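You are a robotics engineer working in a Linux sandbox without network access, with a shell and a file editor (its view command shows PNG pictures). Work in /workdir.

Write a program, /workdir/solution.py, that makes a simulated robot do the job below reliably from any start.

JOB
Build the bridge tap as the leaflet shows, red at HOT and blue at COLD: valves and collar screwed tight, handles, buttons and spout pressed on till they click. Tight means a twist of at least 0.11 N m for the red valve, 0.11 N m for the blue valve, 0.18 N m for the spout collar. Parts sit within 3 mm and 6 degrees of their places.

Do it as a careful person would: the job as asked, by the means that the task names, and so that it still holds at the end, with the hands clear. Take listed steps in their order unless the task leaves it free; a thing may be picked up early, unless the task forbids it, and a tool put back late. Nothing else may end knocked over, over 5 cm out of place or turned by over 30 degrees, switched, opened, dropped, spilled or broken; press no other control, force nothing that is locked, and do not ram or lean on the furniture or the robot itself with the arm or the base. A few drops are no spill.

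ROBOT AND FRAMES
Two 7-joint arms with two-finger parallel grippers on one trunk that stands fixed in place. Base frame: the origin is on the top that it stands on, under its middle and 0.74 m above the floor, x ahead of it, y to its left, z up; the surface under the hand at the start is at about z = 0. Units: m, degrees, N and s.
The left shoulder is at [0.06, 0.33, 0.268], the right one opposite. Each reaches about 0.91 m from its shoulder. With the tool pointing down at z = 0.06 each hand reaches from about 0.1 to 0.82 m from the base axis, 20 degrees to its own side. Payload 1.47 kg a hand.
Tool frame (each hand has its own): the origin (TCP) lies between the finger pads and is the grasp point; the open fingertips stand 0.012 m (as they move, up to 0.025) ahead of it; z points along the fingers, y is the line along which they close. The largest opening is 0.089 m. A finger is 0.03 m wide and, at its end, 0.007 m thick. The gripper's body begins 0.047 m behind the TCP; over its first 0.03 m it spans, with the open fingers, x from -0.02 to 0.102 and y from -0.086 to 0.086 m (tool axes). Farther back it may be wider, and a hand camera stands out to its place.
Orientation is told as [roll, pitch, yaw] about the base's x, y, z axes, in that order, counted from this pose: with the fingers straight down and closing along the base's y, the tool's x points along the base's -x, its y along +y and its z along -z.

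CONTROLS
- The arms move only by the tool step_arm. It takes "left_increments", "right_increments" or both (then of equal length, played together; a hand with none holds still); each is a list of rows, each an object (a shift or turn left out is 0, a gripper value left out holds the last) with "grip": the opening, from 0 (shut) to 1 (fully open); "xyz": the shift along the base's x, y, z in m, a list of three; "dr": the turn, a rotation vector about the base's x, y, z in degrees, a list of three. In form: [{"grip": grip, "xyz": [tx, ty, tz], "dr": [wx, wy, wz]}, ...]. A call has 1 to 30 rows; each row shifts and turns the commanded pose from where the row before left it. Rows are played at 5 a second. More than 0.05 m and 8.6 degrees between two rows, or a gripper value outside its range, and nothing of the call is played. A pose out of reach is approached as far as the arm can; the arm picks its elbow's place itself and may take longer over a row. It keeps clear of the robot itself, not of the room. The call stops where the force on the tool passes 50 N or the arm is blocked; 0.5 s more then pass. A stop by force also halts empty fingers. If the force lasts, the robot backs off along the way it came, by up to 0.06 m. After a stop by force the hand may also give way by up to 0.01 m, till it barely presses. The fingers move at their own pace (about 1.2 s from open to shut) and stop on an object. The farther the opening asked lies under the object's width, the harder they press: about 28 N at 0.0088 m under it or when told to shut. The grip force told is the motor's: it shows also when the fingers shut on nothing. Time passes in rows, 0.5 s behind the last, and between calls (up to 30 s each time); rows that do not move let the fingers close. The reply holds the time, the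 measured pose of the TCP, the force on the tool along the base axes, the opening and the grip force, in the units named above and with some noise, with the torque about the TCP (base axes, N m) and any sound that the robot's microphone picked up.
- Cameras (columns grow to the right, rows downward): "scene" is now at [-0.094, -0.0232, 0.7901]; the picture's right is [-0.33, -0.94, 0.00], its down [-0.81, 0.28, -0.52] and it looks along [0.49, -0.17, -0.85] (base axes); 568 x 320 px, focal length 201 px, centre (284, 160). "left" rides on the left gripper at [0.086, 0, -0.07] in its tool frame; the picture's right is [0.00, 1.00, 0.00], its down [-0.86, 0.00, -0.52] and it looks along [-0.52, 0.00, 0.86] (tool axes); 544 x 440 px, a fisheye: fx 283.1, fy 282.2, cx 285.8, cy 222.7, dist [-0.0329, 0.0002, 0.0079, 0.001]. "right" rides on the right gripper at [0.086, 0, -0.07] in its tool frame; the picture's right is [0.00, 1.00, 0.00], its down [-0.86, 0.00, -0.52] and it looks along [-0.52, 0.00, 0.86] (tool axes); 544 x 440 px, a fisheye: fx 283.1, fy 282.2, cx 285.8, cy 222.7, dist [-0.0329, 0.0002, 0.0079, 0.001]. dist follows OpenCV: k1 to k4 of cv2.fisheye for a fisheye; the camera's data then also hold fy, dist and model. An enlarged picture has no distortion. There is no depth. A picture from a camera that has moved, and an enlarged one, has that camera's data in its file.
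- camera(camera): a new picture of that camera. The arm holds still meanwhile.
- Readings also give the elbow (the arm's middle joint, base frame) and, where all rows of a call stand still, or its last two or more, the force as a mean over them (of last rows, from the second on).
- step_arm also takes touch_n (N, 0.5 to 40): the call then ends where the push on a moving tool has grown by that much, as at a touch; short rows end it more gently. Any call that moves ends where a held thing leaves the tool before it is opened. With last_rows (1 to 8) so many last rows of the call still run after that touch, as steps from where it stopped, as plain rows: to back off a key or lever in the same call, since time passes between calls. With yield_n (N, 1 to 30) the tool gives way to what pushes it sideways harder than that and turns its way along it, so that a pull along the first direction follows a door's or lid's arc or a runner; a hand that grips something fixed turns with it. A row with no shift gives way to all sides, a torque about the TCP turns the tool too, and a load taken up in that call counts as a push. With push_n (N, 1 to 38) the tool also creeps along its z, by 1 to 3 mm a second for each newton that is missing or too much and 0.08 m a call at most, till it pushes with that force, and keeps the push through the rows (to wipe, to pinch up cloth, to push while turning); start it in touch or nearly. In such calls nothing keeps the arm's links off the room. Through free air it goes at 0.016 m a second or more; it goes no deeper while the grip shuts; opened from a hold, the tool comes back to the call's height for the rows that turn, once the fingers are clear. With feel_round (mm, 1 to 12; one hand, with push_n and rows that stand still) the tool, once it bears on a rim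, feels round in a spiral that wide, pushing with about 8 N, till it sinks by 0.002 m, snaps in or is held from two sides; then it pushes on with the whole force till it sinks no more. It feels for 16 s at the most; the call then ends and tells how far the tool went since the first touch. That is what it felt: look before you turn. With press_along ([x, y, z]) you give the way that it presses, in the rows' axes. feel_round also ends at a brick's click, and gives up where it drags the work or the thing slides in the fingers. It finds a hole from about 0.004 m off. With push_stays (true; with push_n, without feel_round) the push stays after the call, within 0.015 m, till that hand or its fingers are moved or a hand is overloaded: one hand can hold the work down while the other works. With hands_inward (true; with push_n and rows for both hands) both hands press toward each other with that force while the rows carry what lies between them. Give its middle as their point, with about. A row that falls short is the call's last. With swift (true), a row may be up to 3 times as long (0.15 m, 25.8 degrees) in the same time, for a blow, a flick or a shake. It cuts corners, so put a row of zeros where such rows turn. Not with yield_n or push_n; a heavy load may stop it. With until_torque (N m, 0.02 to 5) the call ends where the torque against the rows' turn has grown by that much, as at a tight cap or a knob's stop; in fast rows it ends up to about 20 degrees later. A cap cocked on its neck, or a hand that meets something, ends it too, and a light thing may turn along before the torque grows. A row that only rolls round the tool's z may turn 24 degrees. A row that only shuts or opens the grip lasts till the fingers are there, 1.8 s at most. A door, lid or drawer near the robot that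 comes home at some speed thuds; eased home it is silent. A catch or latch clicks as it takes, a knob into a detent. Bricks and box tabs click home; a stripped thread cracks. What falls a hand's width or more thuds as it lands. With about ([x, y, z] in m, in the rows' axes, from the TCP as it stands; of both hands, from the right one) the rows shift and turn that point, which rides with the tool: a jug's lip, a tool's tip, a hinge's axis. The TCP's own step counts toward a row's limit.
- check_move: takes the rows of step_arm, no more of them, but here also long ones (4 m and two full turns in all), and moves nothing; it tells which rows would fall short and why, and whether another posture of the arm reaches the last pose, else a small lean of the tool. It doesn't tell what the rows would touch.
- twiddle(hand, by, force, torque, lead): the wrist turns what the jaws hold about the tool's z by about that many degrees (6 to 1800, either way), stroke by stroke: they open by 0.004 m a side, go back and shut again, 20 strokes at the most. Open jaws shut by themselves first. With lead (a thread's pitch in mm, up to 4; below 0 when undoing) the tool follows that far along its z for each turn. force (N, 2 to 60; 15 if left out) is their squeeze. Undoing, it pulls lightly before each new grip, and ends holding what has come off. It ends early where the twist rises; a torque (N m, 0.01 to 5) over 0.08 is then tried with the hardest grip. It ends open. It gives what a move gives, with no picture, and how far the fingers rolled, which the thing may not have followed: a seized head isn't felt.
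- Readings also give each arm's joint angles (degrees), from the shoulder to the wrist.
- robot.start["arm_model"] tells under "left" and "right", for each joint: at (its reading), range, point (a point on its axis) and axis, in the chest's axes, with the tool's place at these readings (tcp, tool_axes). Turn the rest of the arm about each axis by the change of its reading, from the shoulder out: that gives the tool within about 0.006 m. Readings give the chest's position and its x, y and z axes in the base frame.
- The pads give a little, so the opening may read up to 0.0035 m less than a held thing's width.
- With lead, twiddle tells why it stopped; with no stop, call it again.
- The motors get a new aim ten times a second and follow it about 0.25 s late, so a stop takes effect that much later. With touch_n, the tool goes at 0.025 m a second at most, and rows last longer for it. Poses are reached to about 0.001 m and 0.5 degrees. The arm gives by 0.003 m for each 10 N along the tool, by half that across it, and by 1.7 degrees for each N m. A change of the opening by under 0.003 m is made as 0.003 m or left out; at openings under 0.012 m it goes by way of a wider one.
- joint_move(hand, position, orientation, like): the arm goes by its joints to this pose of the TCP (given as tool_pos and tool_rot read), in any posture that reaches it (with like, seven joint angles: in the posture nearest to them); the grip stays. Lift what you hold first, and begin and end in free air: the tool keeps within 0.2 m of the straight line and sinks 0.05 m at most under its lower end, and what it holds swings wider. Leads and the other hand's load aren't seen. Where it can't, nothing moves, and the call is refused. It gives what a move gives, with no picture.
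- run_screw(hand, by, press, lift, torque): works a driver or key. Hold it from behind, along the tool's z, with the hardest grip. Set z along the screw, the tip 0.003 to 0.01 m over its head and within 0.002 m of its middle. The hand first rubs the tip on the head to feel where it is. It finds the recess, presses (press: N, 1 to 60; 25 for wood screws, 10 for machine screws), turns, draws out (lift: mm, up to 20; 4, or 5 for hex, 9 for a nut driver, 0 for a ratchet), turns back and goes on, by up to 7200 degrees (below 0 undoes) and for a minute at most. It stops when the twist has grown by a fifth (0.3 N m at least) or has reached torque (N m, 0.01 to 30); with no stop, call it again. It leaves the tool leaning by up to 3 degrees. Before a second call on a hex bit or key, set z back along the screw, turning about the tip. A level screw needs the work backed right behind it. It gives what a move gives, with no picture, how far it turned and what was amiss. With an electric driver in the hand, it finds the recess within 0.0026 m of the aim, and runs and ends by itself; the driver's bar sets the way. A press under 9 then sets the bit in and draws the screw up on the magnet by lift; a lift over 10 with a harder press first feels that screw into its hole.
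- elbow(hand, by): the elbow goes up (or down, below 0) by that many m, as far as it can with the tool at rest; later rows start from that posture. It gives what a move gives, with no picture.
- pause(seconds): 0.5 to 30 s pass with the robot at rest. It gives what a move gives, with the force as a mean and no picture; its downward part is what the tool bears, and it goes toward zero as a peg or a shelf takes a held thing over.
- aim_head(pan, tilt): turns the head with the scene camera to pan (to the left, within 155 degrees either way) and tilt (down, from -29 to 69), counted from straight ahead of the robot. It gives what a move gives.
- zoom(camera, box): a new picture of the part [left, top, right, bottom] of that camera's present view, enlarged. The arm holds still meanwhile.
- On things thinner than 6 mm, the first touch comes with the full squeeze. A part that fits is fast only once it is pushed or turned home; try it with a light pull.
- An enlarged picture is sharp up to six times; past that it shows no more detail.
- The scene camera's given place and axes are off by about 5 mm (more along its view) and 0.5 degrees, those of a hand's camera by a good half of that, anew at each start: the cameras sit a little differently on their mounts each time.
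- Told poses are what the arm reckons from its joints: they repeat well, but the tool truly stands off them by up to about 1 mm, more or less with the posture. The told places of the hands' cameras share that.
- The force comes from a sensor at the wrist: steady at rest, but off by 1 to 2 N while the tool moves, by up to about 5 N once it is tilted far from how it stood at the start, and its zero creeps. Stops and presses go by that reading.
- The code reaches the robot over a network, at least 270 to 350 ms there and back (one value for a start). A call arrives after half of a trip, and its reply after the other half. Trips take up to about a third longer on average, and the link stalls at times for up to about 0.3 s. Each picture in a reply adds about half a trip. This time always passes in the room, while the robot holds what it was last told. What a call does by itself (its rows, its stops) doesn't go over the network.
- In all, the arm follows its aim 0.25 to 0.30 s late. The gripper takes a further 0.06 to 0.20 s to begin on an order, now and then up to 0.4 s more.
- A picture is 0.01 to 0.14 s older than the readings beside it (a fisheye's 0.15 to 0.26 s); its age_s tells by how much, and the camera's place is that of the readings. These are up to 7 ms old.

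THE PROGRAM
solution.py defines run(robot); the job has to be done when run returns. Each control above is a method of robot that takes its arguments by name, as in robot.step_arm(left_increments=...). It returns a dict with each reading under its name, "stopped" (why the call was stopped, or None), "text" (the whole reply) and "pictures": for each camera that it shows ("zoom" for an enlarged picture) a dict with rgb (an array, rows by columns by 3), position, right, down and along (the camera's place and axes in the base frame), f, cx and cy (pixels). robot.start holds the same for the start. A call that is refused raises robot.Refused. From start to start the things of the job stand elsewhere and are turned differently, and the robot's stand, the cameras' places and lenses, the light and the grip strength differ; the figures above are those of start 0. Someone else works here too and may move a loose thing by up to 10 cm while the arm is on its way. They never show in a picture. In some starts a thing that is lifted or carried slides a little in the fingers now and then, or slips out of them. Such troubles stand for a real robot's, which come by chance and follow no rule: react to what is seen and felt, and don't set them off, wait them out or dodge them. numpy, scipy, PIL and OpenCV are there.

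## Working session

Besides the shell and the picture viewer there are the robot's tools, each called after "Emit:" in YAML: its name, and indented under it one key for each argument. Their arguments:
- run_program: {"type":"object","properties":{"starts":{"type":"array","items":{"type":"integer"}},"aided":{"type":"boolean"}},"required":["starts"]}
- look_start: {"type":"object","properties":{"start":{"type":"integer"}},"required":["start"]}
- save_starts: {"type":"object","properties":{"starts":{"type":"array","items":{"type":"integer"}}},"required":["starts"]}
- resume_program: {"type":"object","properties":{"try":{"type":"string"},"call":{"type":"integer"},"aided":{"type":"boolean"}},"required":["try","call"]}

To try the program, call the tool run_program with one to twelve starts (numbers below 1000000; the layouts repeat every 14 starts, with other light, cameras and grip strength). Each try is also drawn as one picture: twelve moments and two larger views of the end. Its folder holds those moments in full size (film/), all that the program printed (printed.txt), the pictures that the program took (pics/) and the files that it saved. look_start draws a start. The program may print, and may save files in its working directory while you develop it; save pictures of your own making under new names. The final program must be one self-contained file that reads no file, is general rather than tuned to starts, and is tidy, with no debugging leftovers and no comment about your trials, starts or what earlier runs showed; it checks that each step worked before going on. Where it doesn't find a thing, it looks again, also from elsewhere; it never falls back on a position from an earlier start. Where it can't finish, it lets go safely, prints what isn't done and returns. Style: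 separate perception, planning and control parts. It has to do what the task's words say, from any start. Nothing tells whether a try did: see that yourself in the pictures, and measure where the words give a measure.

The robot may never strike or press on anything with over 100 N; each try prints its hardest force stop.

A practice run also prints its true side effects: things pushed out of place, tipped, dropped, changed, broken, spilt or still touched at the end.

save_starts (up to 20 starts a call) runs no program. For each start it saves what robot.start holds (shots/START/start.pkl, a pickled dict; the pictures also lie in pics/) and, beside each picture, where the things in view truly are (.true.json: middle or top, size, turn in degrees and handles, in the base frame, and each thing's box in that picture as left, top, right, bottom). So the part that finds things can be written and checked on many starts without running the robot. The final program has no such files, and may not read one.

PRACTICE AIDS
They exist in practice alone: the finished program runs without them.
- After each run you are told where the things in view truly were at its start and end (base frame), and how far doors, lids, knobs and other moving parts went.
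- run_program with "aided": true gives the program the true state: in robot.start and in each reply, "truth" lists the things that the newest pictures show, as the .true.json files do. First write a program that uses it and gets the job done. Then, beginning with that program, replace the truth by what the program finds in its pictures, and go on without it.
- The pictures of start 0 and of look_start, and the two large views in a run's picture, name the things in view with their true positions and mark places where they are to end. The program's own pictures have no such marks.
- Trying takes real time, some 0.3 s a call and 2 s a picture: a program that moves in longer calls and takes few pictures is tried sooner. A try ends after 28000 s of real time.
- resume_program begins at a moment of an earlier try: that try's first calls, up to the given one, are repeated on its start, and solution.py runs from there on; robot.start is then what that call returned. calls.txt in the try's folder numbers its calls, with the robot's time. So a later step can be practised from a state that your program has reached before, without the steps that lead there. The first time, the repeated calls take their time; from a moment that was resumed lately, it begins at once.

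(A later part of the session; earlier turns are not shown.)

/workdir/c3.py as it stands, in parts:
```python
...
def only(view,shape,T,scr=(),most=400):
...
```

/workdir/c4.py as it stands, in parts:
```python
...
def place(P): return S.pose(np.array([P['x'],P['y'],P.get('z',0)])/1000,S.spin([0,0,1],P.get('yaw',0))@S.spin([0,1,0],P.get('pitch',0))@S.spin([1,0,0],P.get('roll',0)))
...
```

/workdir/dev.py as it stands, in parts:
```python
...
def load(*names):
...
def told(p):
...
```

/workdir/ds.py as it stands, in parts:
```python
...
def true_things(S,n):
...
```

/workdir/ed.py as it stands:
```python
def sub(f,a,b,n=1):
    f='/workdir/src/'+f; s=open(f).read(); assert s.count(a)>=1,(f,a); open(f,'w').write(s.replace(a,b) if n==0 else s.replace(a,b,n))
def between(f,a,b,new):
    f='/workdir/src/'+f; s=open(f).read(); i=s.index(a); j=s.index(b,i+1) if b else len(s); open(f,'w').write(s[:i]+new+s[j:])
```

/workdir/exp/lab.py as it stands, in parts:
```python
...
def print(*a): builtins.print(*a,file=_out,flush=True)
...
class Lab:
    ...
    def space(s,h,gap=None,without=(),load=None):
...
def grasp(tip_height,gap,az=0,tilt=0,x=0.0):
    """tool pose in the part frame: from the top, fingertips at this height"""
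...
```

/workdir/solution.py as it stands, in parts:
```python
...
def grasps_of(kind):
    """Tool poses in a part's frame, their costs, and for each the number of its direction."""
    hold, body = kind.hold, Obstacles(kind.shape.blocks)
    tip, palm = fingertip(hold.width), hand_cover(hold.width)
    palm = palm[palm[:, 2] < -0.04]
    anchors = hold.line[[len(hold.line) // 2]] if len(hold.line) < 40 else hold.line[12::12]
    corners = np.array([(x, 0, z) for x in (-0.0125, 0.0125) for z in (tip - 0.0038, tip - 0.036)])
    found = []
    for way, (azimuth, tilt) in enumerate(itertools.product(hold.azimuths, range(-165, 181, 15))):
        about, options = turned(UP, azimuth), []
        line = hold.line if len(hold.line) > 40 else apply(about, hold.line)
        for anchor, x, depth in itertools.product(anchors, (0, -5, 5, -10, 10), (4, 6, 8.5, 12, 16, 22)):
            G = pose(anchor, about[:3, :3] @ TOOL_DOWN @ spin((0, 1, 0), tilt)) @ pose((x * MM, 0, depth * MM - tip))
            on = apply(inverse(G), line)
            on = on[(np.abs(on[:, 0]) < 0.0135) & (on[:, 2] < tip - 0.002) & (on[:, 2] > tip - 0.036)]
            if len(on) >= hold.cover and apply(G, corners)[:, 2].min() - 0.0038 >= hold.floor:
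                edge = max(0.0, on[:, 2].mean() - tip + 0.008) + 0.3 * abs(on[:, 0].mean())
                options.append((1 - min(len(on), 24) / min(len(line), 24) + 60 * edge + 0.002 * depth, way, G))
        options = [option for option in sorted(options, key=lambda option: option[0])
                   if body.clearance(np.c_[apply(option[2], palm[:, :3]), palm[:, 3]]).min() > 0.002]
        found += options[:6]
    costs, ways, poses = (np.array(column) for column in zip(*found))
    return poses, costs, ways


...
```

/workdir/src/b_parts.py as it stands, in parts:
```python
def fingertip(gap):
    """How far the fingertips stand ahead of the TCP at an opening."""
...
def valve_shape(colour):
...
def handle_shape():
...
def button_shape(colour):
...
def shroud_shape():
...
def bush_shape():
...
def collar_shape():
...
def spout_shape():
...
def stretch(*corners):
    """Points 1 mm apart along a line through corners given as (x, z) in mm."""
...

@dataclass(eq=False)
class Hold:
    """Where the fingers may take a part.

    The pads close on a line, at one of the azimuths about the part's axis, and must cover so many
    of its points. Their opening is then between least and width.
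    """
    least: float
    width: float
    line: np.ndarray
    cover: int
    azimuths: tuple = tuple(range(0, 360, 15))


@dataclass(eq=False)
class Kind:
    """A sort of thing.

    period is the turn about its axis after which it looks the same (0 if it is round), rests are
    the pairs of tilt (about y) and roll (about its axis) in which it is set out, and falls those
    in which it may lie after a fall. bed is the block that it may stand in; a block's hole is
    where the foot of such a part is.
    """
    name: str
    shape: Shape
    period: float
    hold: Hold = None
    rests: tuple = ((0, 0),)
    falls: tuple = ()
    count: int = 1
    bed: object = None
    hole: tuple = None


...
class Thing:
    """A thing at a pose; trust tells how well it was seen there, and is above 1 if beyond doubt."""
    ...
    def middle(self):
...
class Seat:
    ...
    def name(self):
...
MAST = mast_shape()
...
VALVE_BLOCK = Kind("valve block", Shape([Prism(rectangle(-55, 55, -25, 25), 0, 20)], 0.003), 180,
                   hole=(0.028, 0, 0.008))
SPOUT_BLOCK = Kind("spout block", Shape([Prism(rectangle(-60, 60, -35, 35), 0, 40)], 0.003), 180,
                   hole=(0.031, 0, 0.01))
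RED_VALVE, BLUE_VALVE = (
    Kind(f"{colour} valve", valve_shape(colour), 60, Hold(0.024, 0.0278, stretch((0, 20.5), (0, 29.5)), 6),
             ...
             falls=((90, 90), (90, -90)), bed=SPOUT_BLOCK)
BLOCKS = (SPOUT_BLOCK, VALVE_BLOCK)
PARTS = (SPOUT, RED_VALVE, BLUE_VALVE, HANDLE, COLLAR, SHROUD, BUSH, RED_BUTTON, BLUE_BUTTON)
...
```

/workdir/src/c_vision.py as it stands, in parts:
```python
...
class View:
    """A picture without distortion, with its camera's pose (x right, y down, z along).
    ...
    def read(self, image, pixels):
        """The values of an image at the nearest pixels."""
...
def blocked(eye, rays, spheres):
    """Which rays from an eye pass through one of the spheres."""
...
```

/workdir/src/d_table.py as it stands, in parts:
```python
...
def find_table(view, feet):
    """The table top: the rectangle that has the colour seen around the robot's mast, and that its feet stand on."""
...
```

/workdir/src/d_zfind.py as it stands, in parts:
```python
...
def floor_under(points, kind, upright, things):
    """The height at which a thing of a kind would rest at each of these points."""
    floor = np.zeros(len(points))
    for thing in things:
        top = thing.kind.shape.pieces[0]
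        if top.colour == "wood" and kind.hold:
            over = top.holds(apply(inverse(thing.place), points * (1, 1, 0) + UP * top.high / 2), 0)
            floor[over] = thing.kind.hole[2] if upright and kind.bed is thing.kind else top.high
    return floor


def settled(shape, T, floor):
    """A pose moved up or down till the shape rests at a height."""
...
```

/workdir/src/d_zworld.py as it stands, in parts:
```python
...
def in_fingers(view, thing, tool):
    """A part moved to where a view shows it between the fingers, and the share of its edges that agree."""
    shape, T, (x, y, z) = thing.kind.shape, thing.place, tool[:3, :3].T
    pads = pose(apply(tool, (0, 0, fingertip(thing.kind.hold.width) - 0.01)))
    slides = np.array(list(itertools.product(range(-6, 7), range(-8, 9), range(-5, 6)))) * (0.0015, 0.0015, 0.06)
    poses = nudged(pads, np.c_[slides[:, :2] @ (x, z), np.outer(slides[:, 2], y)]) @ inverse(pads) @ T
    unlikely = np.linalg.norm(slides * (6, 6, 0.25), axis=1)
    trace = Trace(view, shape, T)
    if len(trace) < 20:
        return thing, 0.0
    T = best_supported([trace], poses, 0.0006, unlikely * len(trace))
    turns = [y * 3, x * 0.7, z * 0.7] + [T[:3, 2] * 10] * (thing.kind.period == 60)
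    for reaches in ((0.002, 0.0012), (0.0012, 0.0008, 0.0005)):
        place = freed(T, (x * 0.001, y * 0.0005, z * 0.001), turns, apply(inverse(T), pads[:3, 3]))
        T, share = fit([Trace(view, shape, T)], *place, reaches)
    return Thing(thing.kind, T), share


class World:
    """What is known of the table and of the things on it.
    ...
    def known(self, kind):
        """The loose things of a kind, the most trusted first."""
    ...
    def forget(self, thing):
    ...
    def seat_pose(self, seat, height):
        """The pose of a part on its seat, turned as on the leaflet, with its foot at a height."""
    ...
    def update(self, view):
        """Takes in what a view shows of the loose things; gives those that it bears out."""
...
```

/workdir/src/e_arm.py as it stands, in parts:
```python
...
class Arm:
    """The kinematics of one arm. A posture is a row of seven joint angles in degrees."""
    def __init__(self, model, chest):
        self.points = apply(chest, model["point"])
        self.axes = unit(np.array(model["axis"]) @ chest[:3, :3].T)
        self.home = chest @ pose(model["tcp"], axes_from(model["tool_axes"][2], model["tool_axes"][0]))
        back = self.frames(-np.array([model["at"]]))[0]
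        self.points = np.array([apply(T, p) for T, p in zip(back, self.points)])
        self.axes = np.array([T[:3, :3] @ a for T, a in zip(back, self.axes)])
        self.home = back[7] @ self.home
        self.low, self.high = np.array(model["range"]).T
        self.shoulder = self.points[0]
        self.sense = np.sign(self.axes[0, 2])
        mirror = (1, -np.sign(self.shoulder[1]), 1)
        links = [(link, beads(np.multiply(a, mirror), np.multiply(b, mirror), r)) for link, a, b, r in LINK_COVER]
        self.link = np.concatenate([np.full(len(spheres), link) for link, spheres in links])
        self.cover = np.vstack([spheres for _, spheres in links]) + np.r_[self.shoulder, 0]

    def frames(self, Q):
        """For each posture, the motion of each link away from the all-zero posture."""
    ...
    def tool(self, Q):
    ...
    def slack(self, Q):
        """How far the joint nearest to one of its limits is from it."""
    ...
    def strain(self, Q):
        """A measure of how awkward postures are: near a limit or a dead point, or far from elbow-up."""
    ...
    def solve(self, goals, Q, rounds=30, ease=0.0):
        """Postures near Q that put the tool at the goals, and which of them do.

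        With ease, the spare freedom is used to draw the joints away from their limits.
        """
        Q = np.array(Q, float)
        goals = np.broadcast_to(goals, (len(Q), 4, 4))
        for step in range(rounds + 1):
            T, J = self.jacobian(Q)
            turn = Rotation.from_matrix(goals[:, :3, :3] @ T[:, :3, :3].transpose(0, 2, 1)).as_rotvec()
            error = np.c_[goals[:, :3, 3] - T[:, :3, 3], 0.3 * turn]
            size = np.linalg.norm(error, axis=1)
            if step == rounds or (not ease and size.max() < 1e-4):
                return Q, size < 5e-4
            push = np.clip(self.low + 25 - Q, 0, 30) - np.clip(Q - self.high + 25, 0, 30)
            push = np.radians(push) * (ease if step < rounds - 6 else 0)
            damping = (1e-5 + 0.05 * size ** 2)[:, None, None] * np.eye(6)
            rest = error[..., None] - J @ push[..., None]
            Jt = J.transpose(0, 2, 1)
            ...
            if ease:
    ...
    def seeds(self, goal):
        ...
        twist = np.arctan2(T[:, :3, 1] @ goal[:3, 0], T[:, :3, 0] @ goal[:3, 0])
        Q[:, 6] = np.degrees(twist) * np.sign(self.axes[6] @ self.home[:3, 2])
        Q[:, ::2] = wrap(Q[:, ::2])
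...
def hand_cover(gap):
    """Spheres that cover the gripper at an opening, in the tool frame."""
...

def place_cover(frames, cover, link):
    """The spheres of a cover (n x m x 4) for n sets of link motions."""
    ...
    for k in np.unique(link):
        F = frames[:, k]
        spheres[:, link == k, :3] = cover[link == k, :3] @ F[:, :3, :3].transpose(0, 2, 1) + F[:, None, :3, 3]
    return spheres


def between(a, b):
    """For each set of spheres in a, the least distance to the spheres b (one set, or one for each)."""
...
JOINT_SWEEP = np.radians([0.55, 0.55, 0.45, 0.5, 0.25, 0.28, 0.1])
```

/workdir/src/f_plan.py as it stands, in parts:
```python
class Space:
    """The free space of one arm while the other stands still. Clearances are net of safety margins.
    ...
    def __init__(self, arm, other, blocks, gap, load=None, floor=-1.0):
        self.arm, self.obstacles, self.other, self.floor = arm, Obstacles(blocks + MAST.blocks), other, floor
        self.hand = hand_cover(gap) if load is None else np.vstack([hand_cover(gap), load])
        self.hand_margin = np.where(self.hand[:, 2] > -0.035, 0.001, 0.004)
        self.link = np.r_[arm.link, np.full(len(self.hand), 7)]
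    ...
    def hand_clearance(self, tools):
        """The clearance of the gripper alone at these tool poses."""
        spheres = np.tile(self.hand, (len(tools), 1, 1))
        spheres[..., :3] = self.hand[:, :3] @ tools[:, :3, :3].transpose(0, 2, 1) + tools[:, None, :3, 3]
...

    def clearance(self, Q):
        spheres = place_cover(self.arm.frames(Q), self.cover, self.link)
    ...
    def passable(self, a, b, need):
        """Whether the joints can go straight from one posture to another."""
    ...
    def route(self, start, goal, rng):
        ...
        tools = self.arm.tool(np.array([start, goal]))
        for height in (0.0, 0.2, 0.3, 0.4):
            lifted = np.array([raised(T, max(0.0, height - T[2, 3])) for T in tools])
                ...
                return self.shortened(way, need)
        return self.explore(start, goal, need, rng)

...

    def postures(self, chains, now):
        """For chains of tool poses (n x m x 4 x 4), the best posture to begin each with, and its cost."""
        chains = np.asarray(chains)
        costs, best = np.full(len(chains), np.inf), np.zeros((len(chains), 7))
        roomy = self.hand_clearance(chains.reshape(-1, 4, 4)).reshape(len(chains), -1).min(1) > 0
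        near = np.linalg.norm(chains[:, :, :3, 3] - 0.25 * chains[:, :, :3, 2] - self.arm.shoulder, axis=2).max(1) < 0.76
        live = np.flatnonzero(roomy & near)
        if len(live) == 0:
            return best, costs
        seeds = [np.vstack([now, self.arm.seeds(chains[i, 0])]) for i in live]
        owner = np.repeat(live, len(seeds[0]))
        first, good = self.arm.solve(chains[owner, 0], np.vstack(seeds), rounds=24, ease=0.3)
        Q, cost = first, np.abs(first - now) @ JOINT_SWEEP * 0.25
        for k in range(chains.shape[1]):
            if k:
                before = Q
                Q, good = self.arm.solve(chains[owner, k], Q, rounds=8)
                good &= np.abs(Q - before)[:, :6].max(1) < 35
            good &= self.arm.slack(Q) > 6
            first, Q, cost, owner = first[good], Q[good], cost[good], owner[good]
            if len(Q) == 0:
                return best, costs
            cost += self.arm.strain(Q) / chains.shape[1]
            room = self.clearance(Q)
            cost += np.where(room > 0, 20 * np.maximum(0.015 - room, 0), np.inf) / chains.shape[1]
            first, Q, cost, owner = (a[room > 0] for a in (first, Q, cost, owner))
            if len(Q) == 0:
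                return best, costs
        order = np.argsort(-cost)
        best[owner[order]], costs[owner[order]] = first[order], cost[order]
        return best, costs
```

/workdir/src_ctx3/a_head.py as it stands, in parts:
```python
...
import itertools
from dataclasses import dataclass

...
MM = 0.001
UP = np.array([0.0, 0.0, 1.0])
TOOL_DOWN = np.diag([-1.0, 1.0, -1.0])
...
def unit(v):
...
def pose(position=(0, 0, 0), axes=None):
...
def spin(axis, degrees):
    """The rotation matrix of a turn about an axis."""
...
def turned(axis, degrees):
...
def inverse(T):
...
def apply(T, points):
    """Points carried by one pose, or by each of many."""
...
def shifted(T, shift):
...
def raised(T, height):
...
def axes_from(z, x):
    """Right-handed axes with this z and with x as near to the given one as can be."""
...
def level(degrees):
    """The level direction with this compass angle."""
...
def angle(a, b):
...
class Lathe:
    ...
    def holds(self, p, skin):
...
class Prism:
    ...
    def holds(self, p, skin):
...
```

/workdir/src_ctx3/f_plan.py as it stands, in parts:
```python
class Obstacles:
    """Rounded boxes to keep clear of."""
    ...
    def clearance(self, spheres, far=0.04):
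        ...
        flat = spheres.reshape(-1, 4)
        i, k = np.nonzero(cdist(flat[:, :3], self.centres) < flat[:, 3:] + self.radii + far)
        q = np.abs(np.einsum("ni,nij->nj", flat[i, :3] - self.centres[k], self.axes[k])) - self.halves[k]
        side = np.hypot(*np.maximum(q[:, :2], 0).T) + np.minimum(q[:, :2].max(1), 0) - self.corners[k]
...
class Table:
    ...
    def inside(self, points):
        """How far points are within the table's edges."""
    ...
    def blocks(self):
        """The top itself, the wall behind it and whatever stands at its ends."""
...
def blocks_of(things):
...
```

```bash
cd /workdir && cat > src/g_grasp.py <<'EOF'
HOVER = 0.05
PLAYS = (0.012, 0.007)


@functools.lru_cache(maxsize=None)
def grasps_of(kind):
    """Tool poses in a part's frame, their costs, and for each the number of its direction."""
    hold, body = kind.hold, Obstacles(kind.shape.blocks)
    tip, hand = fingertip(hold.width), hand_cover(hold.width + PLAYS[0])
    bent = len(hold.line) > 40
    found = []
    for way, (azimuth, tilt) in enumerate(itertools.product(hold.azimuths, range(-165, 181, 15))):
        about = turned(UP, azimuth)
        line, axes = hold.line if bent else apply(about, hold.line), about[:3, :3] @ TOOL_DOWN @ spin((0, 1, 0), tilt)
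        anchors = line[12::12] if bent else line[[len(line) // 2]]
        for anchor, depth, x in itertools.product(anchors, (4, 6, 8.5, 12, 16, 22), (0, -5, 5, -10, 10)):
            G = pose(anchor + axes @ (x * MM, 0, depth * MM - tip), axes)
            on = (line - G[:3, 3]) @ axes
            on = on[(np.abs(on) < (0.0135, 0.002, 1)).all(1) & (on[:, 2] < tip - 0.002) & (on[:, 2] > tip - 0.036)]
            if len(on) >= hold.cover:
                edge = max(0.0, on[:, 2].mean() - tip + 0.008) + 0.3 * abs(on[:, 0].mean())
                lever = abs(anchor[2] - kind.shape.middle[2]) if bent else 0
                found.append((1 - min(len(on), 24) / min(len(line), 24) + 60 * edge + 0.002 * depth + lever, way, G))
    costs, ways, poses = (np.array(column) for column in zip(*found))
    free = np.concatenate([body.clearance(carried(hand, batch), 0.003).min(1) > 0.002
                           for batch in np.array_split(poses, 1 + len(poses) // 500)])
    return poses[free], costs[free], ways[free]


def backed(tool, distance=HOVER):
    """The pose from which the open hand comes to a grasp, and to which it withdraws."""
    return shifted(tool, distance * unit(UP - tool[:3, 2]))


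def picks(space, thing):
    """The grasps of a thing that leave the gripper clear, best first: poses, costs and directions."""
    grasps, costs, ways = grasps_of(thing.kind)
    tools = thing.place @ grasps
    costs = costs + 2.5 * (1 + tools[:, 2, 2]) + 8 * tools[:, 2, 1] ** 2
    index = np.flatnonzero((tools[:, 2, 2] < -0.45) & (np.abs(tools[:, 2, 1]) < 0.3))
    index = index[np.argsort(costs[index])]
    index = index[(tools[index, 2, 3] + tools[index, 2, 2] * fingertip(thing.kind.hold.width)) > 0.001]
    for away in (lambda T: T, lambda T: backed(T, HOVER / 3), backed, lambda T: raised(T, HOVER / 2)):
        if len(index):
            room = space.hand_clearance(np.array([away(T) for T in tools[index]]))
            costs[index] += 60 * np.maximum(0.004 - room, 0)
            index = index[room > 0]
    index = index[np.argsort(costs[index])]
    return grasps[index], costs[index], ways[index]


def pick_chain(tool):
    return [backed(tool), tool, raised(tool, HOVER)]


def place_chain(tool, rise):
    return [raised(tool, rise), raised(tool, rise / 2), tool, backed(tool)]


@dataclass
class Transfer:
    """A way to take a thing and put it elsewhere: the grasp, the posture to begin from and the opening."""
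    cost: float = np.inf
    grasp: np.ndarray = None
    posture: np.ndarray = None
    gap: float = 0.0


def lean_cost(tools):
    """The cost of holding the tool other than pointing down; it may not point up."""
    return np.where(tools[..., 2, 2] < 0.1, 1 + tools[..., 2, 2], np.inf)


def plan_transfer(space, now, thing, goals, rise):
    """The best way for an arm to take a thing to one of some poses that differ by place and heading only."""
    grasps, costs, ways = picks(space, thing)
    costs = costs + lean_cost(goals[0] @ grasps)
    order = [i for i in np.argsort(costs) if np.isfinite(costs[i])]
    best, starts, tried = Transfer(), {}, set()
    for rank, i in enumerate(order):
        if costs[i] + 0.5 > best.cost or len(tried) >= 16:
            break
        if ways[i] in tried:
            continue
        if ways[i] not in starts:
            batch = list({ways[k]: k for k in order[rank:][::-1] if ways[k] not in starts}.values())
            batch = sorted(batch, key=lambda k: costs[k])[:24]
            found = space.postures([pick_chain(thing.place @ grasps[k]) for k in batch], now)
            starts.update(zip(ways[batch], zip(*found)))
        posture, cost = starts[ways[i]]
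        if costs[i] + cost >= best.cost:
            continue
        tools = goals @ grasps[i]
        tools = tools[space.hand_clearance(tools) > 0]
        if len(tools):
            tried.add(ways[i])
            total = costs[i] + cost + space.postures([place_chain(T, rise) for T in tools], posture)[1].min()
            best = min(best, Transfer(total, grasps[i], posture, space.gap), key=lambda transfer: transfer.cost)
    return best


def alike(kind, T):
    """The poses in which a part does as well as in this one."""
    return np.array([T @ turned(UP, turn) for turn in range(0, 360, kind.period if kind.period > 60 else 15)])


def free_spots(table, obstacles, near, avoid, count=5):
    """Places on the table with room around them, as close to a point as may be and apart from one to avoid."""
    cells = table.cells(0.02)
    cells = cells[(table.inside(cells) > 0.1) & (np.linalg.norm(cells - avoid, axis=1) > 0.03)]
    room = obstacles.clearance(np.c_[cells + UP * 0.02, np.zeros(len(cells))], 0.09)
    costs, spots = np.linalg.norm(cells - near, axis=1) + 4 * (0.09 - room), []
    costs[room < 0.045] = np.inf
    while len(spots) < count and np.isfinite(costs).any():
        spots.append(cells[costs.argmin()])
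        costs[np.linalg.norm(cells - spots[-1], axis=1) < 0.1] = np.inf
    return spots


def put_downs(kind, spots, tilt, roll):
    """Poses in which a part that is tilted and rolled like this touches the table at one of these spots."""
    axes = [spin(UP, turn) @ spin((0, 1, 0), tilt) @ spin(UP, roll) for turn in range(0, 360, 45)]
    return np.array([settled(kind.shape, pose(spot - R @ kind.shape.middle, R), 0.001) for spot in spots for R in axes])


def plan_strokes(space, now, grips):
    """For turning a part by the last joint from one of these grips: the grip, the posture above it and the stroke."""
    postures, costs = space.postures([[raised(T, HOVER), T] for T in grips], now, steady=True)
    for stroke in (240, 120, 60):
        for i in np.argsort(costs + np.abs(postures[:, 6]) / 60)[:np.isfinite(costs).sum()]:
            low = space.arm.solve(grips[i], postures[[i]])[0][0]
            sweep = np.outer(np.linspace(-stroke / 2, stroke / 2, stroke // 10 + 1), np.eye(7)[6]) * space.arm.roll
            if abs(low[6]) + stroke / 2 < 152 and space.clearance(np.vstack([low + sweep, postures[[i]] + sweep[0]])).min() > 0:
                return grips[i] @ turned(UP, -stroke / 2), postures[i] + sweep[0], stroke
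    return None


EOF
cat > src/g_look.py <<'EOF'
MOUNT = pose((0.086, 0, -0.07), axes_from((-0.5172, 0, 0.8559), (0, 1, 0)))


def in_sight(camera, spheres, obstacles, cells):
    """Which points just above the table a hand's camera would see from a pose."""
    eye, local = camera[:3, 3], apply(inverse(camera), cells)
    seen = (np.abs(local[:, :2]).max(1) < 0.85 * local[:, 2]) & ~blocked(eye, unit(cells - eye), spheres)
    share = np.array([0.02, 0.04, 0.06, 0.08, 0.1, 0.15, 0.21])[:, None, None] / eye[2]
    along = np.pad(cells[seen] * (1 - share) + eye * share, ((0, 0), (0, 0), (0, 1)), constant_values=0.006)
    seen[seen] = (obstacles.clearance(along, 0.001) > 0).all(0)
    return seen


def best_lookout(space, now, screens, eyes, cells, interest):
    """The posture, with the camera at one of the eyes, that shows most of interest: its gain, itself, the cells seen."""
    best = (0.0, None, None)
    eyes = eyes[np.linalg.norm(eyes - space.arm.shoulder, axis=1) < 0.75]
    if len(eyes) == 0:
        return best
    cameras = np.array([pose(eye, axes_from(-UP, level(turn))) for eye in eyes for turn in range(0, 360, 45)])
    tools = cameras @ inverse(MOUNT)
    free = (space.hand_clearance(tools) > 0.01) & space.within_reach(tools)
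    cameras, tools = cameras[free], tools[free]
    gains = np.array([interest @ in_sight(camera, np.vstack([gripper, space.other]), screens, cells)
                      for camera, gripper in zip(cameras, carried(space.hand[space.hand[:, 3] > 0.009], tools))])
    for batch in np.array_split(np.argsort(-gains), 1 + len(gains) // 24):
        if len(batch) == 0 or gains[batch[0]] * 0.85 <= best[0]:
            break
        for camera, posture, cost in zip(cameras[batch], *space.postures(tools[batch, None], now)):
            if np.isfinite(cost):
                seen = in_sight(camera, np.vstack([space.arm.spheres(posture, space.gap), space.other]), screens, cells)
                best = max(best, (interest @ seen / (1 + 0.1 * cost), posture, seen), key=lambda found: found[0])
    return best


def plan_berth(space, now, table, away_from):
    """A posture in which an arm waits, high over the table and as far from some points as can be."""
    foot = space.arm.shoulder * (1, 1, 0)
    tools = np.array([pose(foot + level(turn) * radius + UP * 0.4, spin(UP, turn + roll) @ TOOL_DOWN)
                      for turn in range(0, 360, 15) for radius in (0.22, 0.3) for roll in (0, 180)])
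    tools = tools[(table.inside(tools[:, :3, 3]) > -0.06) & (space.hand_clearance(tools) > 0.02)]
    postures, costs = space.postures(tools[:, None], now)
    if not np.isfinite(costs).any():
        return now
    costs -= [12 * cdist(space.arm.spheres(posture, 0)[len(space.arm.link) // 3:, :2], away_from[:, :2]).min(0).mean()
              for posture in postures]
    return postures[costs.argmin()]


EOF
python3 - <<'EOF'
from ed import *
f='e_arm.py'
sub(f,'def place_cover(','''def carried(spheres, poses):
    """The spheres (n x m x 4) at each of n poses."""
    moved = np.tile(spheres, (len(poses), 1, 1))
    moved[..., :3] = apply(poses, spheres[:, :3])
    return moved


def place_cover(''')
between(f,'''        F = frames[:, k]
        spheres[:, link == k, :3]''','    return spheres\n\n\ndef between','        spheres[:, link == k] = carried(cover[link == k], frames[:, k])\n')
sub(f,'''        self.sense = np.sign(self.axes[0, 2])
''','''        self.sense, self.roll = np.sign(self.axes[0, 2]), np.sign(self.axes[6] @ self.home[:3, 2])
''')
sub(f,"np.degrees(twist) * np.sign(self.axes[6] @ self.home[:3, 2])","np.degrees(twist) * self.roll")
f='f_plan.py'
sub(f,'''        self.hand = hand_cover(gap) if load is None else np.vstack([hand_cover(gap), load])
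''','''        self.gap, self.hand = gap, hand_cover(gap) if load is None else np.vstack([hand_cover(gap), load])
''')
between(f,'        spheres = np.tile(self.hand','    def clearance','''        fixed, rooms = np.vstack([self.other, self.arm.cover[self.arm.link == 0]]), []
        for batch in np.array_split(tools, 1 + len(tools) // 200):
            spheres = carried(self.hand, batch)
            rooms.append(np.minimum((self.obstacles.clearance(spheres) - self.hand_margin).min(1),
                                    between(spheres[:, self.bulky[len(self.arm.link):]], fixed) - 0.005))
        return np.concatenate(rooms)

    def within_reach(self, tools):
        return np.linalg.norm(tools[..., :3, 3] - 0.25 * tools[..., :3, 2] - self.arm.shoulder, axis=-1) < 0.76

''')
between(f,'        for height in (0.0, 0.2','        return self.explore','''        for height in (0.15, 0.25, 0.35, 0.0):
            lifted = np.array([raised(T, max(0.0, height - T[2, 3])) for T in tools])
            via, reached = self.arm.solve(lifted, [start, goal])
            way = [start, *via[lifted[:, 2, 3] > tools[:, 2, 3] + 0.02], goal]
            if reached.all() and self.arm.slack(via).min() > 2 and all(
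                    self.passable(a, b, need) for a, b in zip(way, way[1:])):
                return way
''')
sub(f,'''    def postures(self, chains, now):
        """For chains of tool poses (n x m x 4 x 4), the best posture to begin each with, and its cost."""''','''    def postures(self, chains, now, steady=False):
        """For chains of tool poses (n x m x 4 x 4), the best posture to begin each with, and its cost.

        With steady, the last joint is to be near the middle of its range.
        """''')
between(f,'        near = np.linalg.norm(chains','        if len(live)','        live = np.flatnonzero(roomy & self.within_reach(chains).all(1))\n')
sub(f,"        Q, cost = first, np.abs(first - now) @ JOINT_SWEEP * 0.25\n","        Q, cost = first, np.abs(first - now) @ JOINT_SWEEP * 0.25 + steady * np.abs(first[:, 6]) / 60\n")
sub('g_grasp.py',"np.argsort(costs + np.abs(postures[:, 6]) / 60)","np.argsort(costs)")
sub('b_room.py','''        i, k = np.nonzero(cdist(flat[:, :3], self.centres) < flat[:, 3:] + self.radii + far)
''','''        low, high = (flat[:, :3] - flat[:, 3:]).min(0, initial=9), (flat[:, :3] + flat[:, 3:]).max(0, initial=-9)
        near = np.flatnonzero(np.linalg.norm(np.clip(self.centres, low, high) - self.centres, axis=1) < self.radii + far)
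        i, k = np.nonzero(cdist(flat[:, :3], self.centres[near]) < flat[:, 3:] + self.radii[near] + far)
        k = near[k]
''')
EOF
cat > t12.py <<'EOF'
"""planning on the true layouts"""
from ds import *; import time
S=load(*'abcdefg'); TAPS={**{n:(0.23,-0.05,0) for n in (1,4,6,10)},**{n:(0.23,-0.25,0) for n in (2,7,9,11,12,13)},5:(0.23,-0.15,0),**{n:(0.3394,-0.297,45) for n in (0,3,8)}}
def setup(n):
    st=pickle.load(open(f'shots/{n}/start.pkl','rb')); ch=S.pose(st['chest position'],np.array(st['chest axes']).T)
    A=[S.Arm(st['arm_model'][h],ch) for h in S.HANDS]; Q=[np.array(st[h+'_joint angles']) for h in S.HANDS]; p=st['pictures']['scene']
    table=S.find_table(S.View(p,told(p),np.vstack([a.spheres(q,0.088) for a,q in zip(A,Q)])),np.array([a.shoulder for a in A]))
    w=S.World(table); TT=true_things(S,n); w.leaflet=[t for t in TT if t.kind is S.LEAFLET][0]; w.loose=[t for t in TT if t is not w.leaflet]
    x,y,a=TAPS[n]; w.tap=S.Thing(S.TAP,S.pose((x,y,0),S.spin(S.UP,a))); w.hot=1
    B=[S.plan_berth(S.Space(A[k],A[1-k].spheres(Q[1-k],.088),table.blocks(),.088,floor=0.27),Q[k],table,np.array([A[1-k].shoulder,table.place[:3,3]])) for k in (0,1)]
    return w,A,B
if __name__=='__main__':
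  for n in [int(a) for a in sys.argv[1:]]:
    w,A,B=setup(n); print(n,'berths',[A[k].tool([B[k]])[0][:2,3].round(2).tolist() for k in (0,1)]); out=[]
    sp=lambda k,gap: S.Space(A[k],A[1-k].spheres(B[1-k],0),w.blocks,gap)
    for seat in S.SEATS:
        t0=time.time(); th=w.known(seat.kind)[0]; h=max(seat.rest,seat.mouth-0.008) if seat.kind.period==60 else seat.rest
        goals=S.alike(seat.kind,w.seat_pose(seat,h)); s=''
        for play in S.PLAYS:
            P=[S.plan_transfer(sp(k,seat.kind.hold.width+play),B[k],th,goals,seat.mouth+0.035-h) for k in (0,1)]
            s+=' '+'/'.join('%.1f'%p.cost for p in P); p=min(P,key=lambda p:p.cost)
            if np.isfinite(p.cost): s+='@%.0f,%.0f'%(S.angle((th.place@p.grasp)[:3,2],-S.UP),S.angle(p.grasp[:3,2],-S.UP)); break
        else: s+=' NONE picks %s'%[len(S.picks(sp(k,seat.kind.hold.width+play),th)[0]) for k in (0,1)]
        w.forget(th); T=w.seat_pose(seat,seat.rest); w.mounted[seat]=S.Thing(seat.kind,T)
        if seat.pitch:
            z=0.0215 if seat.kind.period else 0.010; g=seat.kind.hold.least
            grips=[T@S.turned(S.UP,a+15)@S.pose(S.UP*(z+S.fingertip(g)),S.TOOL_DOWN) for a in range(0,360,60)]
            R=[S.plan_strokes(sp(k,seat.kind.hold.width+0.009),B[k],np.array(grips)) for k in (0,1)]; s+=' str %s'%[r and r[2] for r in R]
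        w.mounted[seat].place=w.seat_pose(seat,seat.home)
        out.append(seat.kind.name.split()[-1]+s+' %.0fs'%(time.time()-t0))
    print('   '+' | '.join(out),flush=True)
EOF
export OMP_NUM_THREADS=1 OPENBLAS_NUM_THREADS=1; (python3 t12.py 0 2 4 6 8 10 12 > o1.txt 2>&1 & python3 t12.py 1 3 5 7 9 11 13 > o2.txt 2>&1; wait); cat o1.txt o2.txt
```

```text
Still running in the background as job /tmp/bash_jobs.1000/d76c02d77be9 (pid 4493).
```

```bash
cd /workdir && cat o1.txt o2.txt
```

```text
0 berths [[-0.23, 0.25], [0.21, -0.59]]
   valve inf/inf inf/5.8@47,45 str [240, 240] 4s | valve inf/inf inf/inf NONE picks [0, 0] str [None, 240] 3s | shroud inf/1.4@0,0 24s | shroud inf/1.1@0,0 23s | handle 1.0/2.7@15,15 3s | handle inf/1.3@15,15 1s | button 0.9/1.2@0,0 39s | button inf/1.0@0,0 24s | bush 2.2/1.7@30,30 29s | collar 1.9/1.1@0,0 str [240, 240] 40s | spout inf/1.0@13,15 11s
2 berths [[0.22, 0.49], [0.14, -0.62]]
   valve 3.2/3.5@15,90 str [240, 240] 3s | valve 2.3/2.3@30,60 str [None, 240] 4s | shroud inf/1.9@0,0 24s | shroud 2.6/2.0@0,0 17s | handle 1.8/1.2@0,0 3s | handle 1.5/1.5@15,15 3s | button 0.9/1.1@0,0 46s | button inf/1.6@0,0 24s | bush inf/3.4@0,0 28s | collar 2.9/1.5@30,30 str [None, 240] 13s | spout inf/0.9@2,0 9s
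4 berths [[0.21, 0.59], [0.21, -0.59]]
   valve 4.5/3.7@0,90 str [240, 240] 4s | valve 2.4/2.0@15,75 str [240, 240] 6s | shroud 1.6/3.6@15,15 5s | shroud 1.7/3.3@15,15 32s | handle 2.4/1.6@15,15 2s | handle 1.5/1.3@0,0 4s | button 1.2/1.2@0,0 30s | button 1.3/1.2@0,0 49s | bush 0.8/1.6@0,0 22s | collar 1.2/2.1@0,0 str [240, 240] 47s | spout 2.4/0.9@13,15 9s
1 berths [[0.27, 0.54], [0.21, -0.59]]
   valve 3.9/3.2@15,90 str [240, 240] 4s | valve 4.7/2.9@0,90 str [240, 240] 3s | shroud 1.2/3.4@0,0 43s | shroud 1.0/1.3@0,0 47s | handle 2.3/1.4@15,15 2s | handle 0.8/1.0@0,0 4s | button 1.8/1.9@15,15 13s | button 1.4/1.5@15,15 9s | bush 1.8/1.0@0,0 35s | collar 1.2/1.3@0,0 str [240, 240] 35s | spout 2.3/1.1@13,15 12s
3 berths [[-0.23, 0.25], [0.14, -0.62]]
   valve inf/inf inf/inf NONE picks [0, 0] str [240, 240] 3s | valve inf/inf 4.2/3.9@47,45 str [None, 240] 4s | shroud 1.1/1.4@0,0 40s | shroud 2.7/1.1@0,0 24s | handle 1.3/3.0@15,15 1s | handle inf/1.0@0,0 2s | button 1.0/1.1@0,0 34s | button inf/1.4@0,0 23s | bush inf/0.8@15,15 11s | collar inf/1.1@0,0 str [240, 240] 23s | spout inf/0.9@13,15 9s
```

```bash
cd /workdir && kill -- -$(cat /tmp/bash_jobs.1000/d76c02d77be9/pid) 2>/dev/null; python3 - <<'EOF'
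from ed import *
f='b_parts.py'
between(f,'@dataclass(eq=False)\nclass Hold','@dataclass(eq=False)\nclass Kind','''@dataclass(eq=False)
class Hold:
    """Where the fingers may take a part.

    The pads close on a line, at one of the azimuths about the z of a frame in the part, and must
    cover so many of its points. Their opening is then between least and width.
    """
    least: float
    width: float
    line: np.ndarray
    cover: int
    azimuths: tuple = tuple(range(0, 360, 20))
    frame: np.ndarray = field(default_factory=pose)


''')
sub('a_head.py','import dataclass','import dataclass, field')
sub(f,'    hold: Hold = None\n','    holds: tuple = ()\n')
between(f,'RED_VALVE, BLUE_VALVE = (','BLOCKS =','''BY_HEXAGON = Hold(0.024, 0.0278, stretch((0, 20.5), (0, 29.5)), 6, tuple(range(0, 360, 15)))
BY_ENDS = Hold(0.066, 0.066, stretch((0, -2), (0, 2)), 5, (0, 180), pose((0, 0, 0.033), spin((1, 0, 0), 90)))
BY_HEAD = Hold(0.019, 0.019, stretch((0, 6.5), (0, 13.5)), 4)
BY_BALLS = Hold(0.044, 0.0455, stretch((-11, 12), (11, 12)), 23, (45, 135, 225, 315))
BY_PIPE = Hold(0.022, 0.022, stretch((0, 45), (0, 110), (3.8, 129), (14.6, 145.4), (31, 156)), 20, (0, 90, 180, 270))
RED_VALVE, BLUE_VALVE = (Kind(f"{colour} valve", valve_shape(colour), 60, (BY_HEXAGON, BY_ENDS),
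                              rests=((0, 0), (90, 30)), bed=VALVE_BLOCK) for colour in ("red", "blue"))
RED_BUTTON, BLUE_BUTTON = (Kind(f"{colour} index button", button_shape(colour), 0, (BY_HEAD,),
                                falls=((90, 0), (180, 0))) for colour in ("red", "blue"))
SHROUD = Kind("valve shroud", shroud_shape(), 0, (Hold(0.037, 0.0375, stretch((0, 7), (0, 21)), 9),),
              falls=((93, 0), (180, 0)), count=2)
HANDLE = Kind("cross handle", handle_shape(), 90, (BY_BALLS,), falls=((180, 0),), count=2)
BUSH = Kind("nylon bush", bush_shape(), 0, (Hold(0.03, 0.03, stretch((0, 16), (0, 25)), 6),),
            falls=((81, 0), (180, 0)))
COLLAR = Kind("spout collar", collar_shape(), 0, (Hold(0.0412, 0.0418, stretch((0, 1), (0, 25)), 12),),
              falls=((90, 0), (180, 0)))
SPOUT = Kind("swan neck spout", spout_shape(), 360, (BY_PIPE,), falls=((90, 90), (90, -90)), bed=SPOUT_BLOCK)
''')
sub('d_zfind.py','and kind.hold:','and kind.holds:')
sub('d_zworld.py','fingertip(thing.kind.hold.width) - 0.01','fingertip(thing.kind.holds[0].width) - 0.01')
f='g_grasp.py'
sub(f,'''def grasps_of(kind):''','def grasps_of(kind, hold):')
sub(f,"    hold, body = kind.hold, Obstacles(kind.shape.blocks)\n    tip, hand = fingertip(hold.width), hand_cover(hold.width + PLAYS[0])\n    bent = len(hold.line) > 40\n    found = []\n",
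"    body, tip, hand = Obstacles(kind.shape.blocks), fingertip(hold.width), hand_cover(hold.width + PLAYS[0])\n    bent, found = hold is BY_PIPE, []\n")
sub(f,"+ 0.002 * depth + lever, way, G))","+ 0.002 * depth + lever,\n                              way, hold.frame @ G))")
sub(f,"(0, -5, 5, -10, 10)):","(0, -6, 6, -11, 11)):")
between(f,'def picks(','def pick_chain','''def pickable(thing, hold):
    """The grasps of a thing that come from above, with their costs and directions."""
    grasps, costs, ways = grasps_of(thing.kind, hold)
    tools = thing.place @ grasps
    good = (tools[:, 2, 2] < -0.45) & (np.abs(tools[:, 2, 1]) < 0.3)
    good &= tools[:, 2, 3] + tools[:, 2, 2] * fingertip(hold.width) - 0.012 * np.abs(tools[:, 2, 0]) > 0.001
    return grasps[good], (costs + 2.5 * (1 + tools[:, 2, 2]) + 8 * tools[:, 2, 1] ** 2)[good], ways[good]


def tightness(space, tools):
    """The cost of how near the gripper comes to things at these grasps and on its way to them and away."""
    costs = np.zeros(len(tools))
    for away in (lambda T: T, lambda T: backed(T, HOVER / 3), backed, lambda T: raised(T, HOVER / 2)):
        free = np.isfinite(costs)
        if free.any():
            room = space.hand_clearance(np.array([away(T) for T in tools[free]]))
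            costs[free] += np.where(room > 0, 60 * np.maximum(0.004 - room, 0), np.inf)
    return costs


''')
between(f,'@dataclass\nclass Transfer','def alike','''@dataclass
class Transfer:
    """A way to take a thing and put it elsewhere: the grasp, the posture to begin from, the opening and the goals."""
    cost: float = np.inf
    hold: Hold = None
    grasp: np.ndarray = None
    posture: np.ndarray = None
    gap: float = 0.0
    goals: np.ndarray = None


def lean_costs(goals, grasps):
    """For each goal and grasp, the cost of holding the tool other than pointing down; it may not point up."""
    slope = goals[:, 2, :3] @ grasps[:, :3, 2].T
    return np.where(slope < 0.1, 1 + slope, np.inf)


def plan_placing(space, now, grasp, goals, rise):
    """Of the goals for a held part, the best one, the posture above it and the cost."""
    leans = lean_costs(goals, grasp[None])[:, 0]
    goals = goals[leans < leans.min() + 0.02]
    goals = goals[space.hand_clearance(goals @ grasp) > 0] if len(goals) else goals
    for batch in (goals[k::1 + len(goals) // 10] for k in range(min(len(goals), 1 + len(goals) // 10))):
        postures, costs = space.postures([place_chain(T @ grasp, rise) for T in batch], now)
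        if np.isfinite(costs).any():
            return batch[costs.argmin()], postures[costs.argmin()], costs.min()
    return None, None, np.inf


def plan_transfer(space, now, thing, hold, goals, rise):
    """A good way for an arm to take a thing to one of some poses."""
    best, tried = Transfer(), 0
    grasps, costs, ways = pickable(thing, hold)
    if len(grasps) == 0 or len(goals) == 0:
        return best
    costs = costs + lean_costs(goals, grasps).min(0)
    costs[~space.within_reach(thing.place @ grasps)] = np.inf
    lowest = {way: costs[ways == way].min() for way in np.unique(ways[np.isfinite(costs)])}
    queue = sorted(lowest, key=lowest.get)
    for batch in (queue[k:k + 18] for k in range(0, len(queue), 18)):
        if lowest[batch[0]] + 1 > best.cost or tried >= 12:
            break
        index = np.flatnonzero(np.isin(ways, batch))
        costs[index] += tightness(space, thing.place @ grasps[index])
        index = index[np.argsort(costs[index])][:np.isfinite(costs[index]).sum()]
        leaders = index[np.unique(ways[index], return_index=True)[1]]
        postures, efforts = space.postures([pick_chain(thing.place @ grasps[i]) for i in leaders], now)
        for k in np.argsort(costs[leaders] + efforts)[:np.isfinite(efforts).sum()]:
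            if costs[leaders[k]] + efforts[k] + 0.6 > best.cost or tried >= (3 if best.hold else 12):
                break
            fitting = (i for i in index[ways[index] == ways[leaders[k]]]
                       if space.hand_clearance(goals[lean_costs(goals, grasps[[i]])[:, 0].argsort()[:24]] @ grasps[i]).max() > 0)
            i = next(fitting, None)
            if i is not None:
                tried += 1
                total = costs[i] + efforts[k] + plan_placing(space, postures[k], grasps[i], goals, rise)[2]
                if total < best.cost:
                    best = Transfer(total, hold, grasps[i], postures[k], space.gap, goals)
    return best


''')
sub(f,"kind.period if kind.period > 60 else 15)","kind.period if kind.period > 60 else 20)")
between(f,'def put_downs','def plan_strokes','''def put_downs(kind, spots):
    """Sets of poses in which a part may be let go on the table at these spots, the most useful first."""
    lying = [(90, roll) for roll in range(30 if kind.period else 0, 360, kind.period or 20)]
    if kind is SPOUT:
        options = [kind.falls]
    elif kind is HANDLE:
        options = [kind.rests, [(50, roll) for roll in BY_BALLS.azimuths], kind.falls]
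    else:
        options = [kind.rests, lying, kind.falls[1:]] if kind.falls else [lying]
    for option in options:
        axes = [spin(UP, turn) @ spin((0, 1, 0), tilt) @ spin(UP, roll)
                for tilt, roll in option for turn in range(0, 360, 45)]
        yield np.array([settled(kind.shape, pose(spot - R @ kind.shape.middle, R), 0.0005) for spot in spots for R in axes])


''')
f='f_plan.py'
between(f,"        chains = np.asarray(chains)\n",None,'''        chains = np.asarray(chains)
        costs, best = np.full(len(chains), np.inf), np.zeros((len(chains), 7))
        live = np.flatnonzero(self.within_reach(chains).all(1)) if len(chains) else []
        if len(live):
            live = live[self.hand_clearance(chains[live].reshape(-1, 4, 4)).reshape(len(live), -1).min(1) > 0]
        if len(live) == 0:
            return best, costs
        seeds = [np.vstack([now, self.arm.seeds(chains[i, 0])]) for i in live]
        owner = np.repeat(live, len(seeds[0]))
        Q, good = self.arm.solve(chains[owner, 0], np.vstack(seeds), rounds=24, ease=0.3)
        track, owner = Q[good, None], owner[good]
        for k in range(1, chains.shape[1]):
            Q, good = self.arm.solve(chains[owner, k], track[:, -1], rounds=8)
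            good &= np.abs(Q - track[:, -1])[:, :6].max(1) < 35
            track, owner = np.concatenate([track, Q[:, None]], 1)[good], owner[good]
        good = self.arm.slack(track).min(1) > 6
        track, owner = track[good], owner[good]
        cost = self.arm.strain(track.reshape(-1, 7)).reshape(track.shape[:2]).mean(1)
        cost += np.abs(track[:, 0] - now) @ JOINT_SWEEP * 0.25 + steady * np.abs(track[:, 0, 6]) / 60
        while (cost < costs[owner] - 0.1).any():
            order = np.argsort(cost)
            order = order[cost[order] < costs[owner[order]] - 0.1]
            next_ = order[np.unique(owner[order], return_index=True)[1]]
            room = self.clearance(track[next_].reshape(-1, 7)).reshape(len(next_), -1)
            total = cost[next_] + np.where(room > 0, 20 * np.maximum(0.015 - room, 0), np.inf).mean(1)
            better = total < costs[owner[next_]]
            best[owner[next_[better]]], costs[owner[next_[better]]] = track[next_[better], 0], total[better]
            for i in next_:
                cost[(owner == owner[i]) & (np.abs(track[:, 0] - track[i, 0]).max(1) < 8)] = np.inf
        return best, costs


''')
sub('e_arm.py',"if step == rounds or (not ease and size.max() < 1e-4):","if step == rounds or (not ease and size.max(initial=0) < 1e-4):")
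s=open('t12.py').read()
s=s.replace("sp(k,seat.kind.hold.width+play),B[k],th,goals","sp(k,H.width+play),B[k],th,H,goals").replace("; s=''","; s=''; H=seat.kind.holds[0]").replace("seat.kind.hold.","H.")
s=s.replace("""else: s+=' NONE picks %s'%[len(S.picks(sp(k,H.width+play),th)[0]) for k in (0,1)]""","""else:
            spots=S.free_spots(w.table,S.Obstacles(S.blocks_of(w.things)+S.MAST.blocks),w.tap.place[:3,3],th.middle); g=next(S.put_downs(seat.kind,spots))
            s+=' RELAY '+' '.join('%.1f'%S.plan_transfer(sp(k,hh.width+0.007),B[k],th,hh,g,0.05).cost for hh in seat.kind.holds for k in (0,1))""")
open('t12.py','w').write(s)
EOF
export OMP_NUM_THREADS=1 OPENBLAS_NUM_THREADS=1; timeout 300 python3 -m cProfile -o p.prof t12.py 0; python3 -c "
import pstats; pstats.Stats('p.prof').sort_stats('cumtime').print_stats(22)" | cut -c1-130 | tail -26
```

```text
0 berths [[-0.23, 0.25], [0.21, -0.59]]
   valve inf/6.0@47,45 str [240, 240] 2s | valve inf/inf inf/inf RELAY inf inf 1.7 1.5 str [None, 240] 3s | shroud inf/1.4@0,0 2s | shroud inf/1.1@0,0 1s | handle 1.0/2.8@15,15 1s | handle inf/1.3@15,15 0s | button 0.9/1.2@0,0 2s | button inf/1.0@0,0 2s | bush 2.2/2.1@15,15 5s | collar 1.9/1.0@0,0 str [240, 240] 4s | spout inf/1.0@13,15 4s

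   ncalls  tottime  percall  cumtime  percall filename:lineno(function)
    396/1    0.007    0.000   28.112   28.112 {built-in method builtins.exec}
        1    0.003    0.003   28.112   28.112 t12.py:1(<module>)
       28    0.026    0.001   25.910    0.925 /workdir/src/g_grasp.py:91(plan_transfer)
      904    5.519    0.006   10.498    0.012 /workdir/src/b_room.py:9(clearance)
      341    0.099    0.000   10.281    0.030 /workdir/src/f_plan.py:16(hand_clearance)
       28    0.067    0.002    9.884    0.353 /workdir/src/g_grasp.py:34(pickable)
       10    2.978    0.298    9.817    0.982 /workdir/src/g_grasp.py:5(grasps_of)
       55    0.039    0.001    9.585    0.174 /workdir/src/g_grasp.py:43(tightness)
      116    0.055    0.000    6.535    0.056 /workdir/src/f_plan.py:83(postures)
      250    0.942    0.004    3.914    0.016 /workdir/src/e_arm.py:68(solve)
     1510    3.229    0.002    3.702    0.002 /workdir/src/e_arm.py:170(between)
   427864    3.451    0.000    3.451    0.000 {method 'reduce' of 'numpy.ufunc' objects}
       41    0.005    0.000    2.427    0.059 /workdir/src/g_grasp.py:79(plan_placing)
     2611    0.606    0.000    2.043    0.001 /workdir/src/e_arm.py:61(jacobian)
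   237949    0.157    0.000    1.992    0.000 {method 'mean' of 'numpy.ndarray' objects}
     5983    0.013    0.000    1.790    0.000 {method 'max' of 'numpy.ndarray' objects}
      212    0.056    0.000    1.641    0.008 /workdir/src/f_plan.py:28(clearance)
     3655    0.277    0.000    1.320    0.000 /workdir/src/e_arm.py:33(frames)
     8755    0.004    0.000    1.123    0.000 {method 'join' of 'str' objects}
        5    0.000    0.000    1.117    0.223 t12.py:25(<genexpr>)
```

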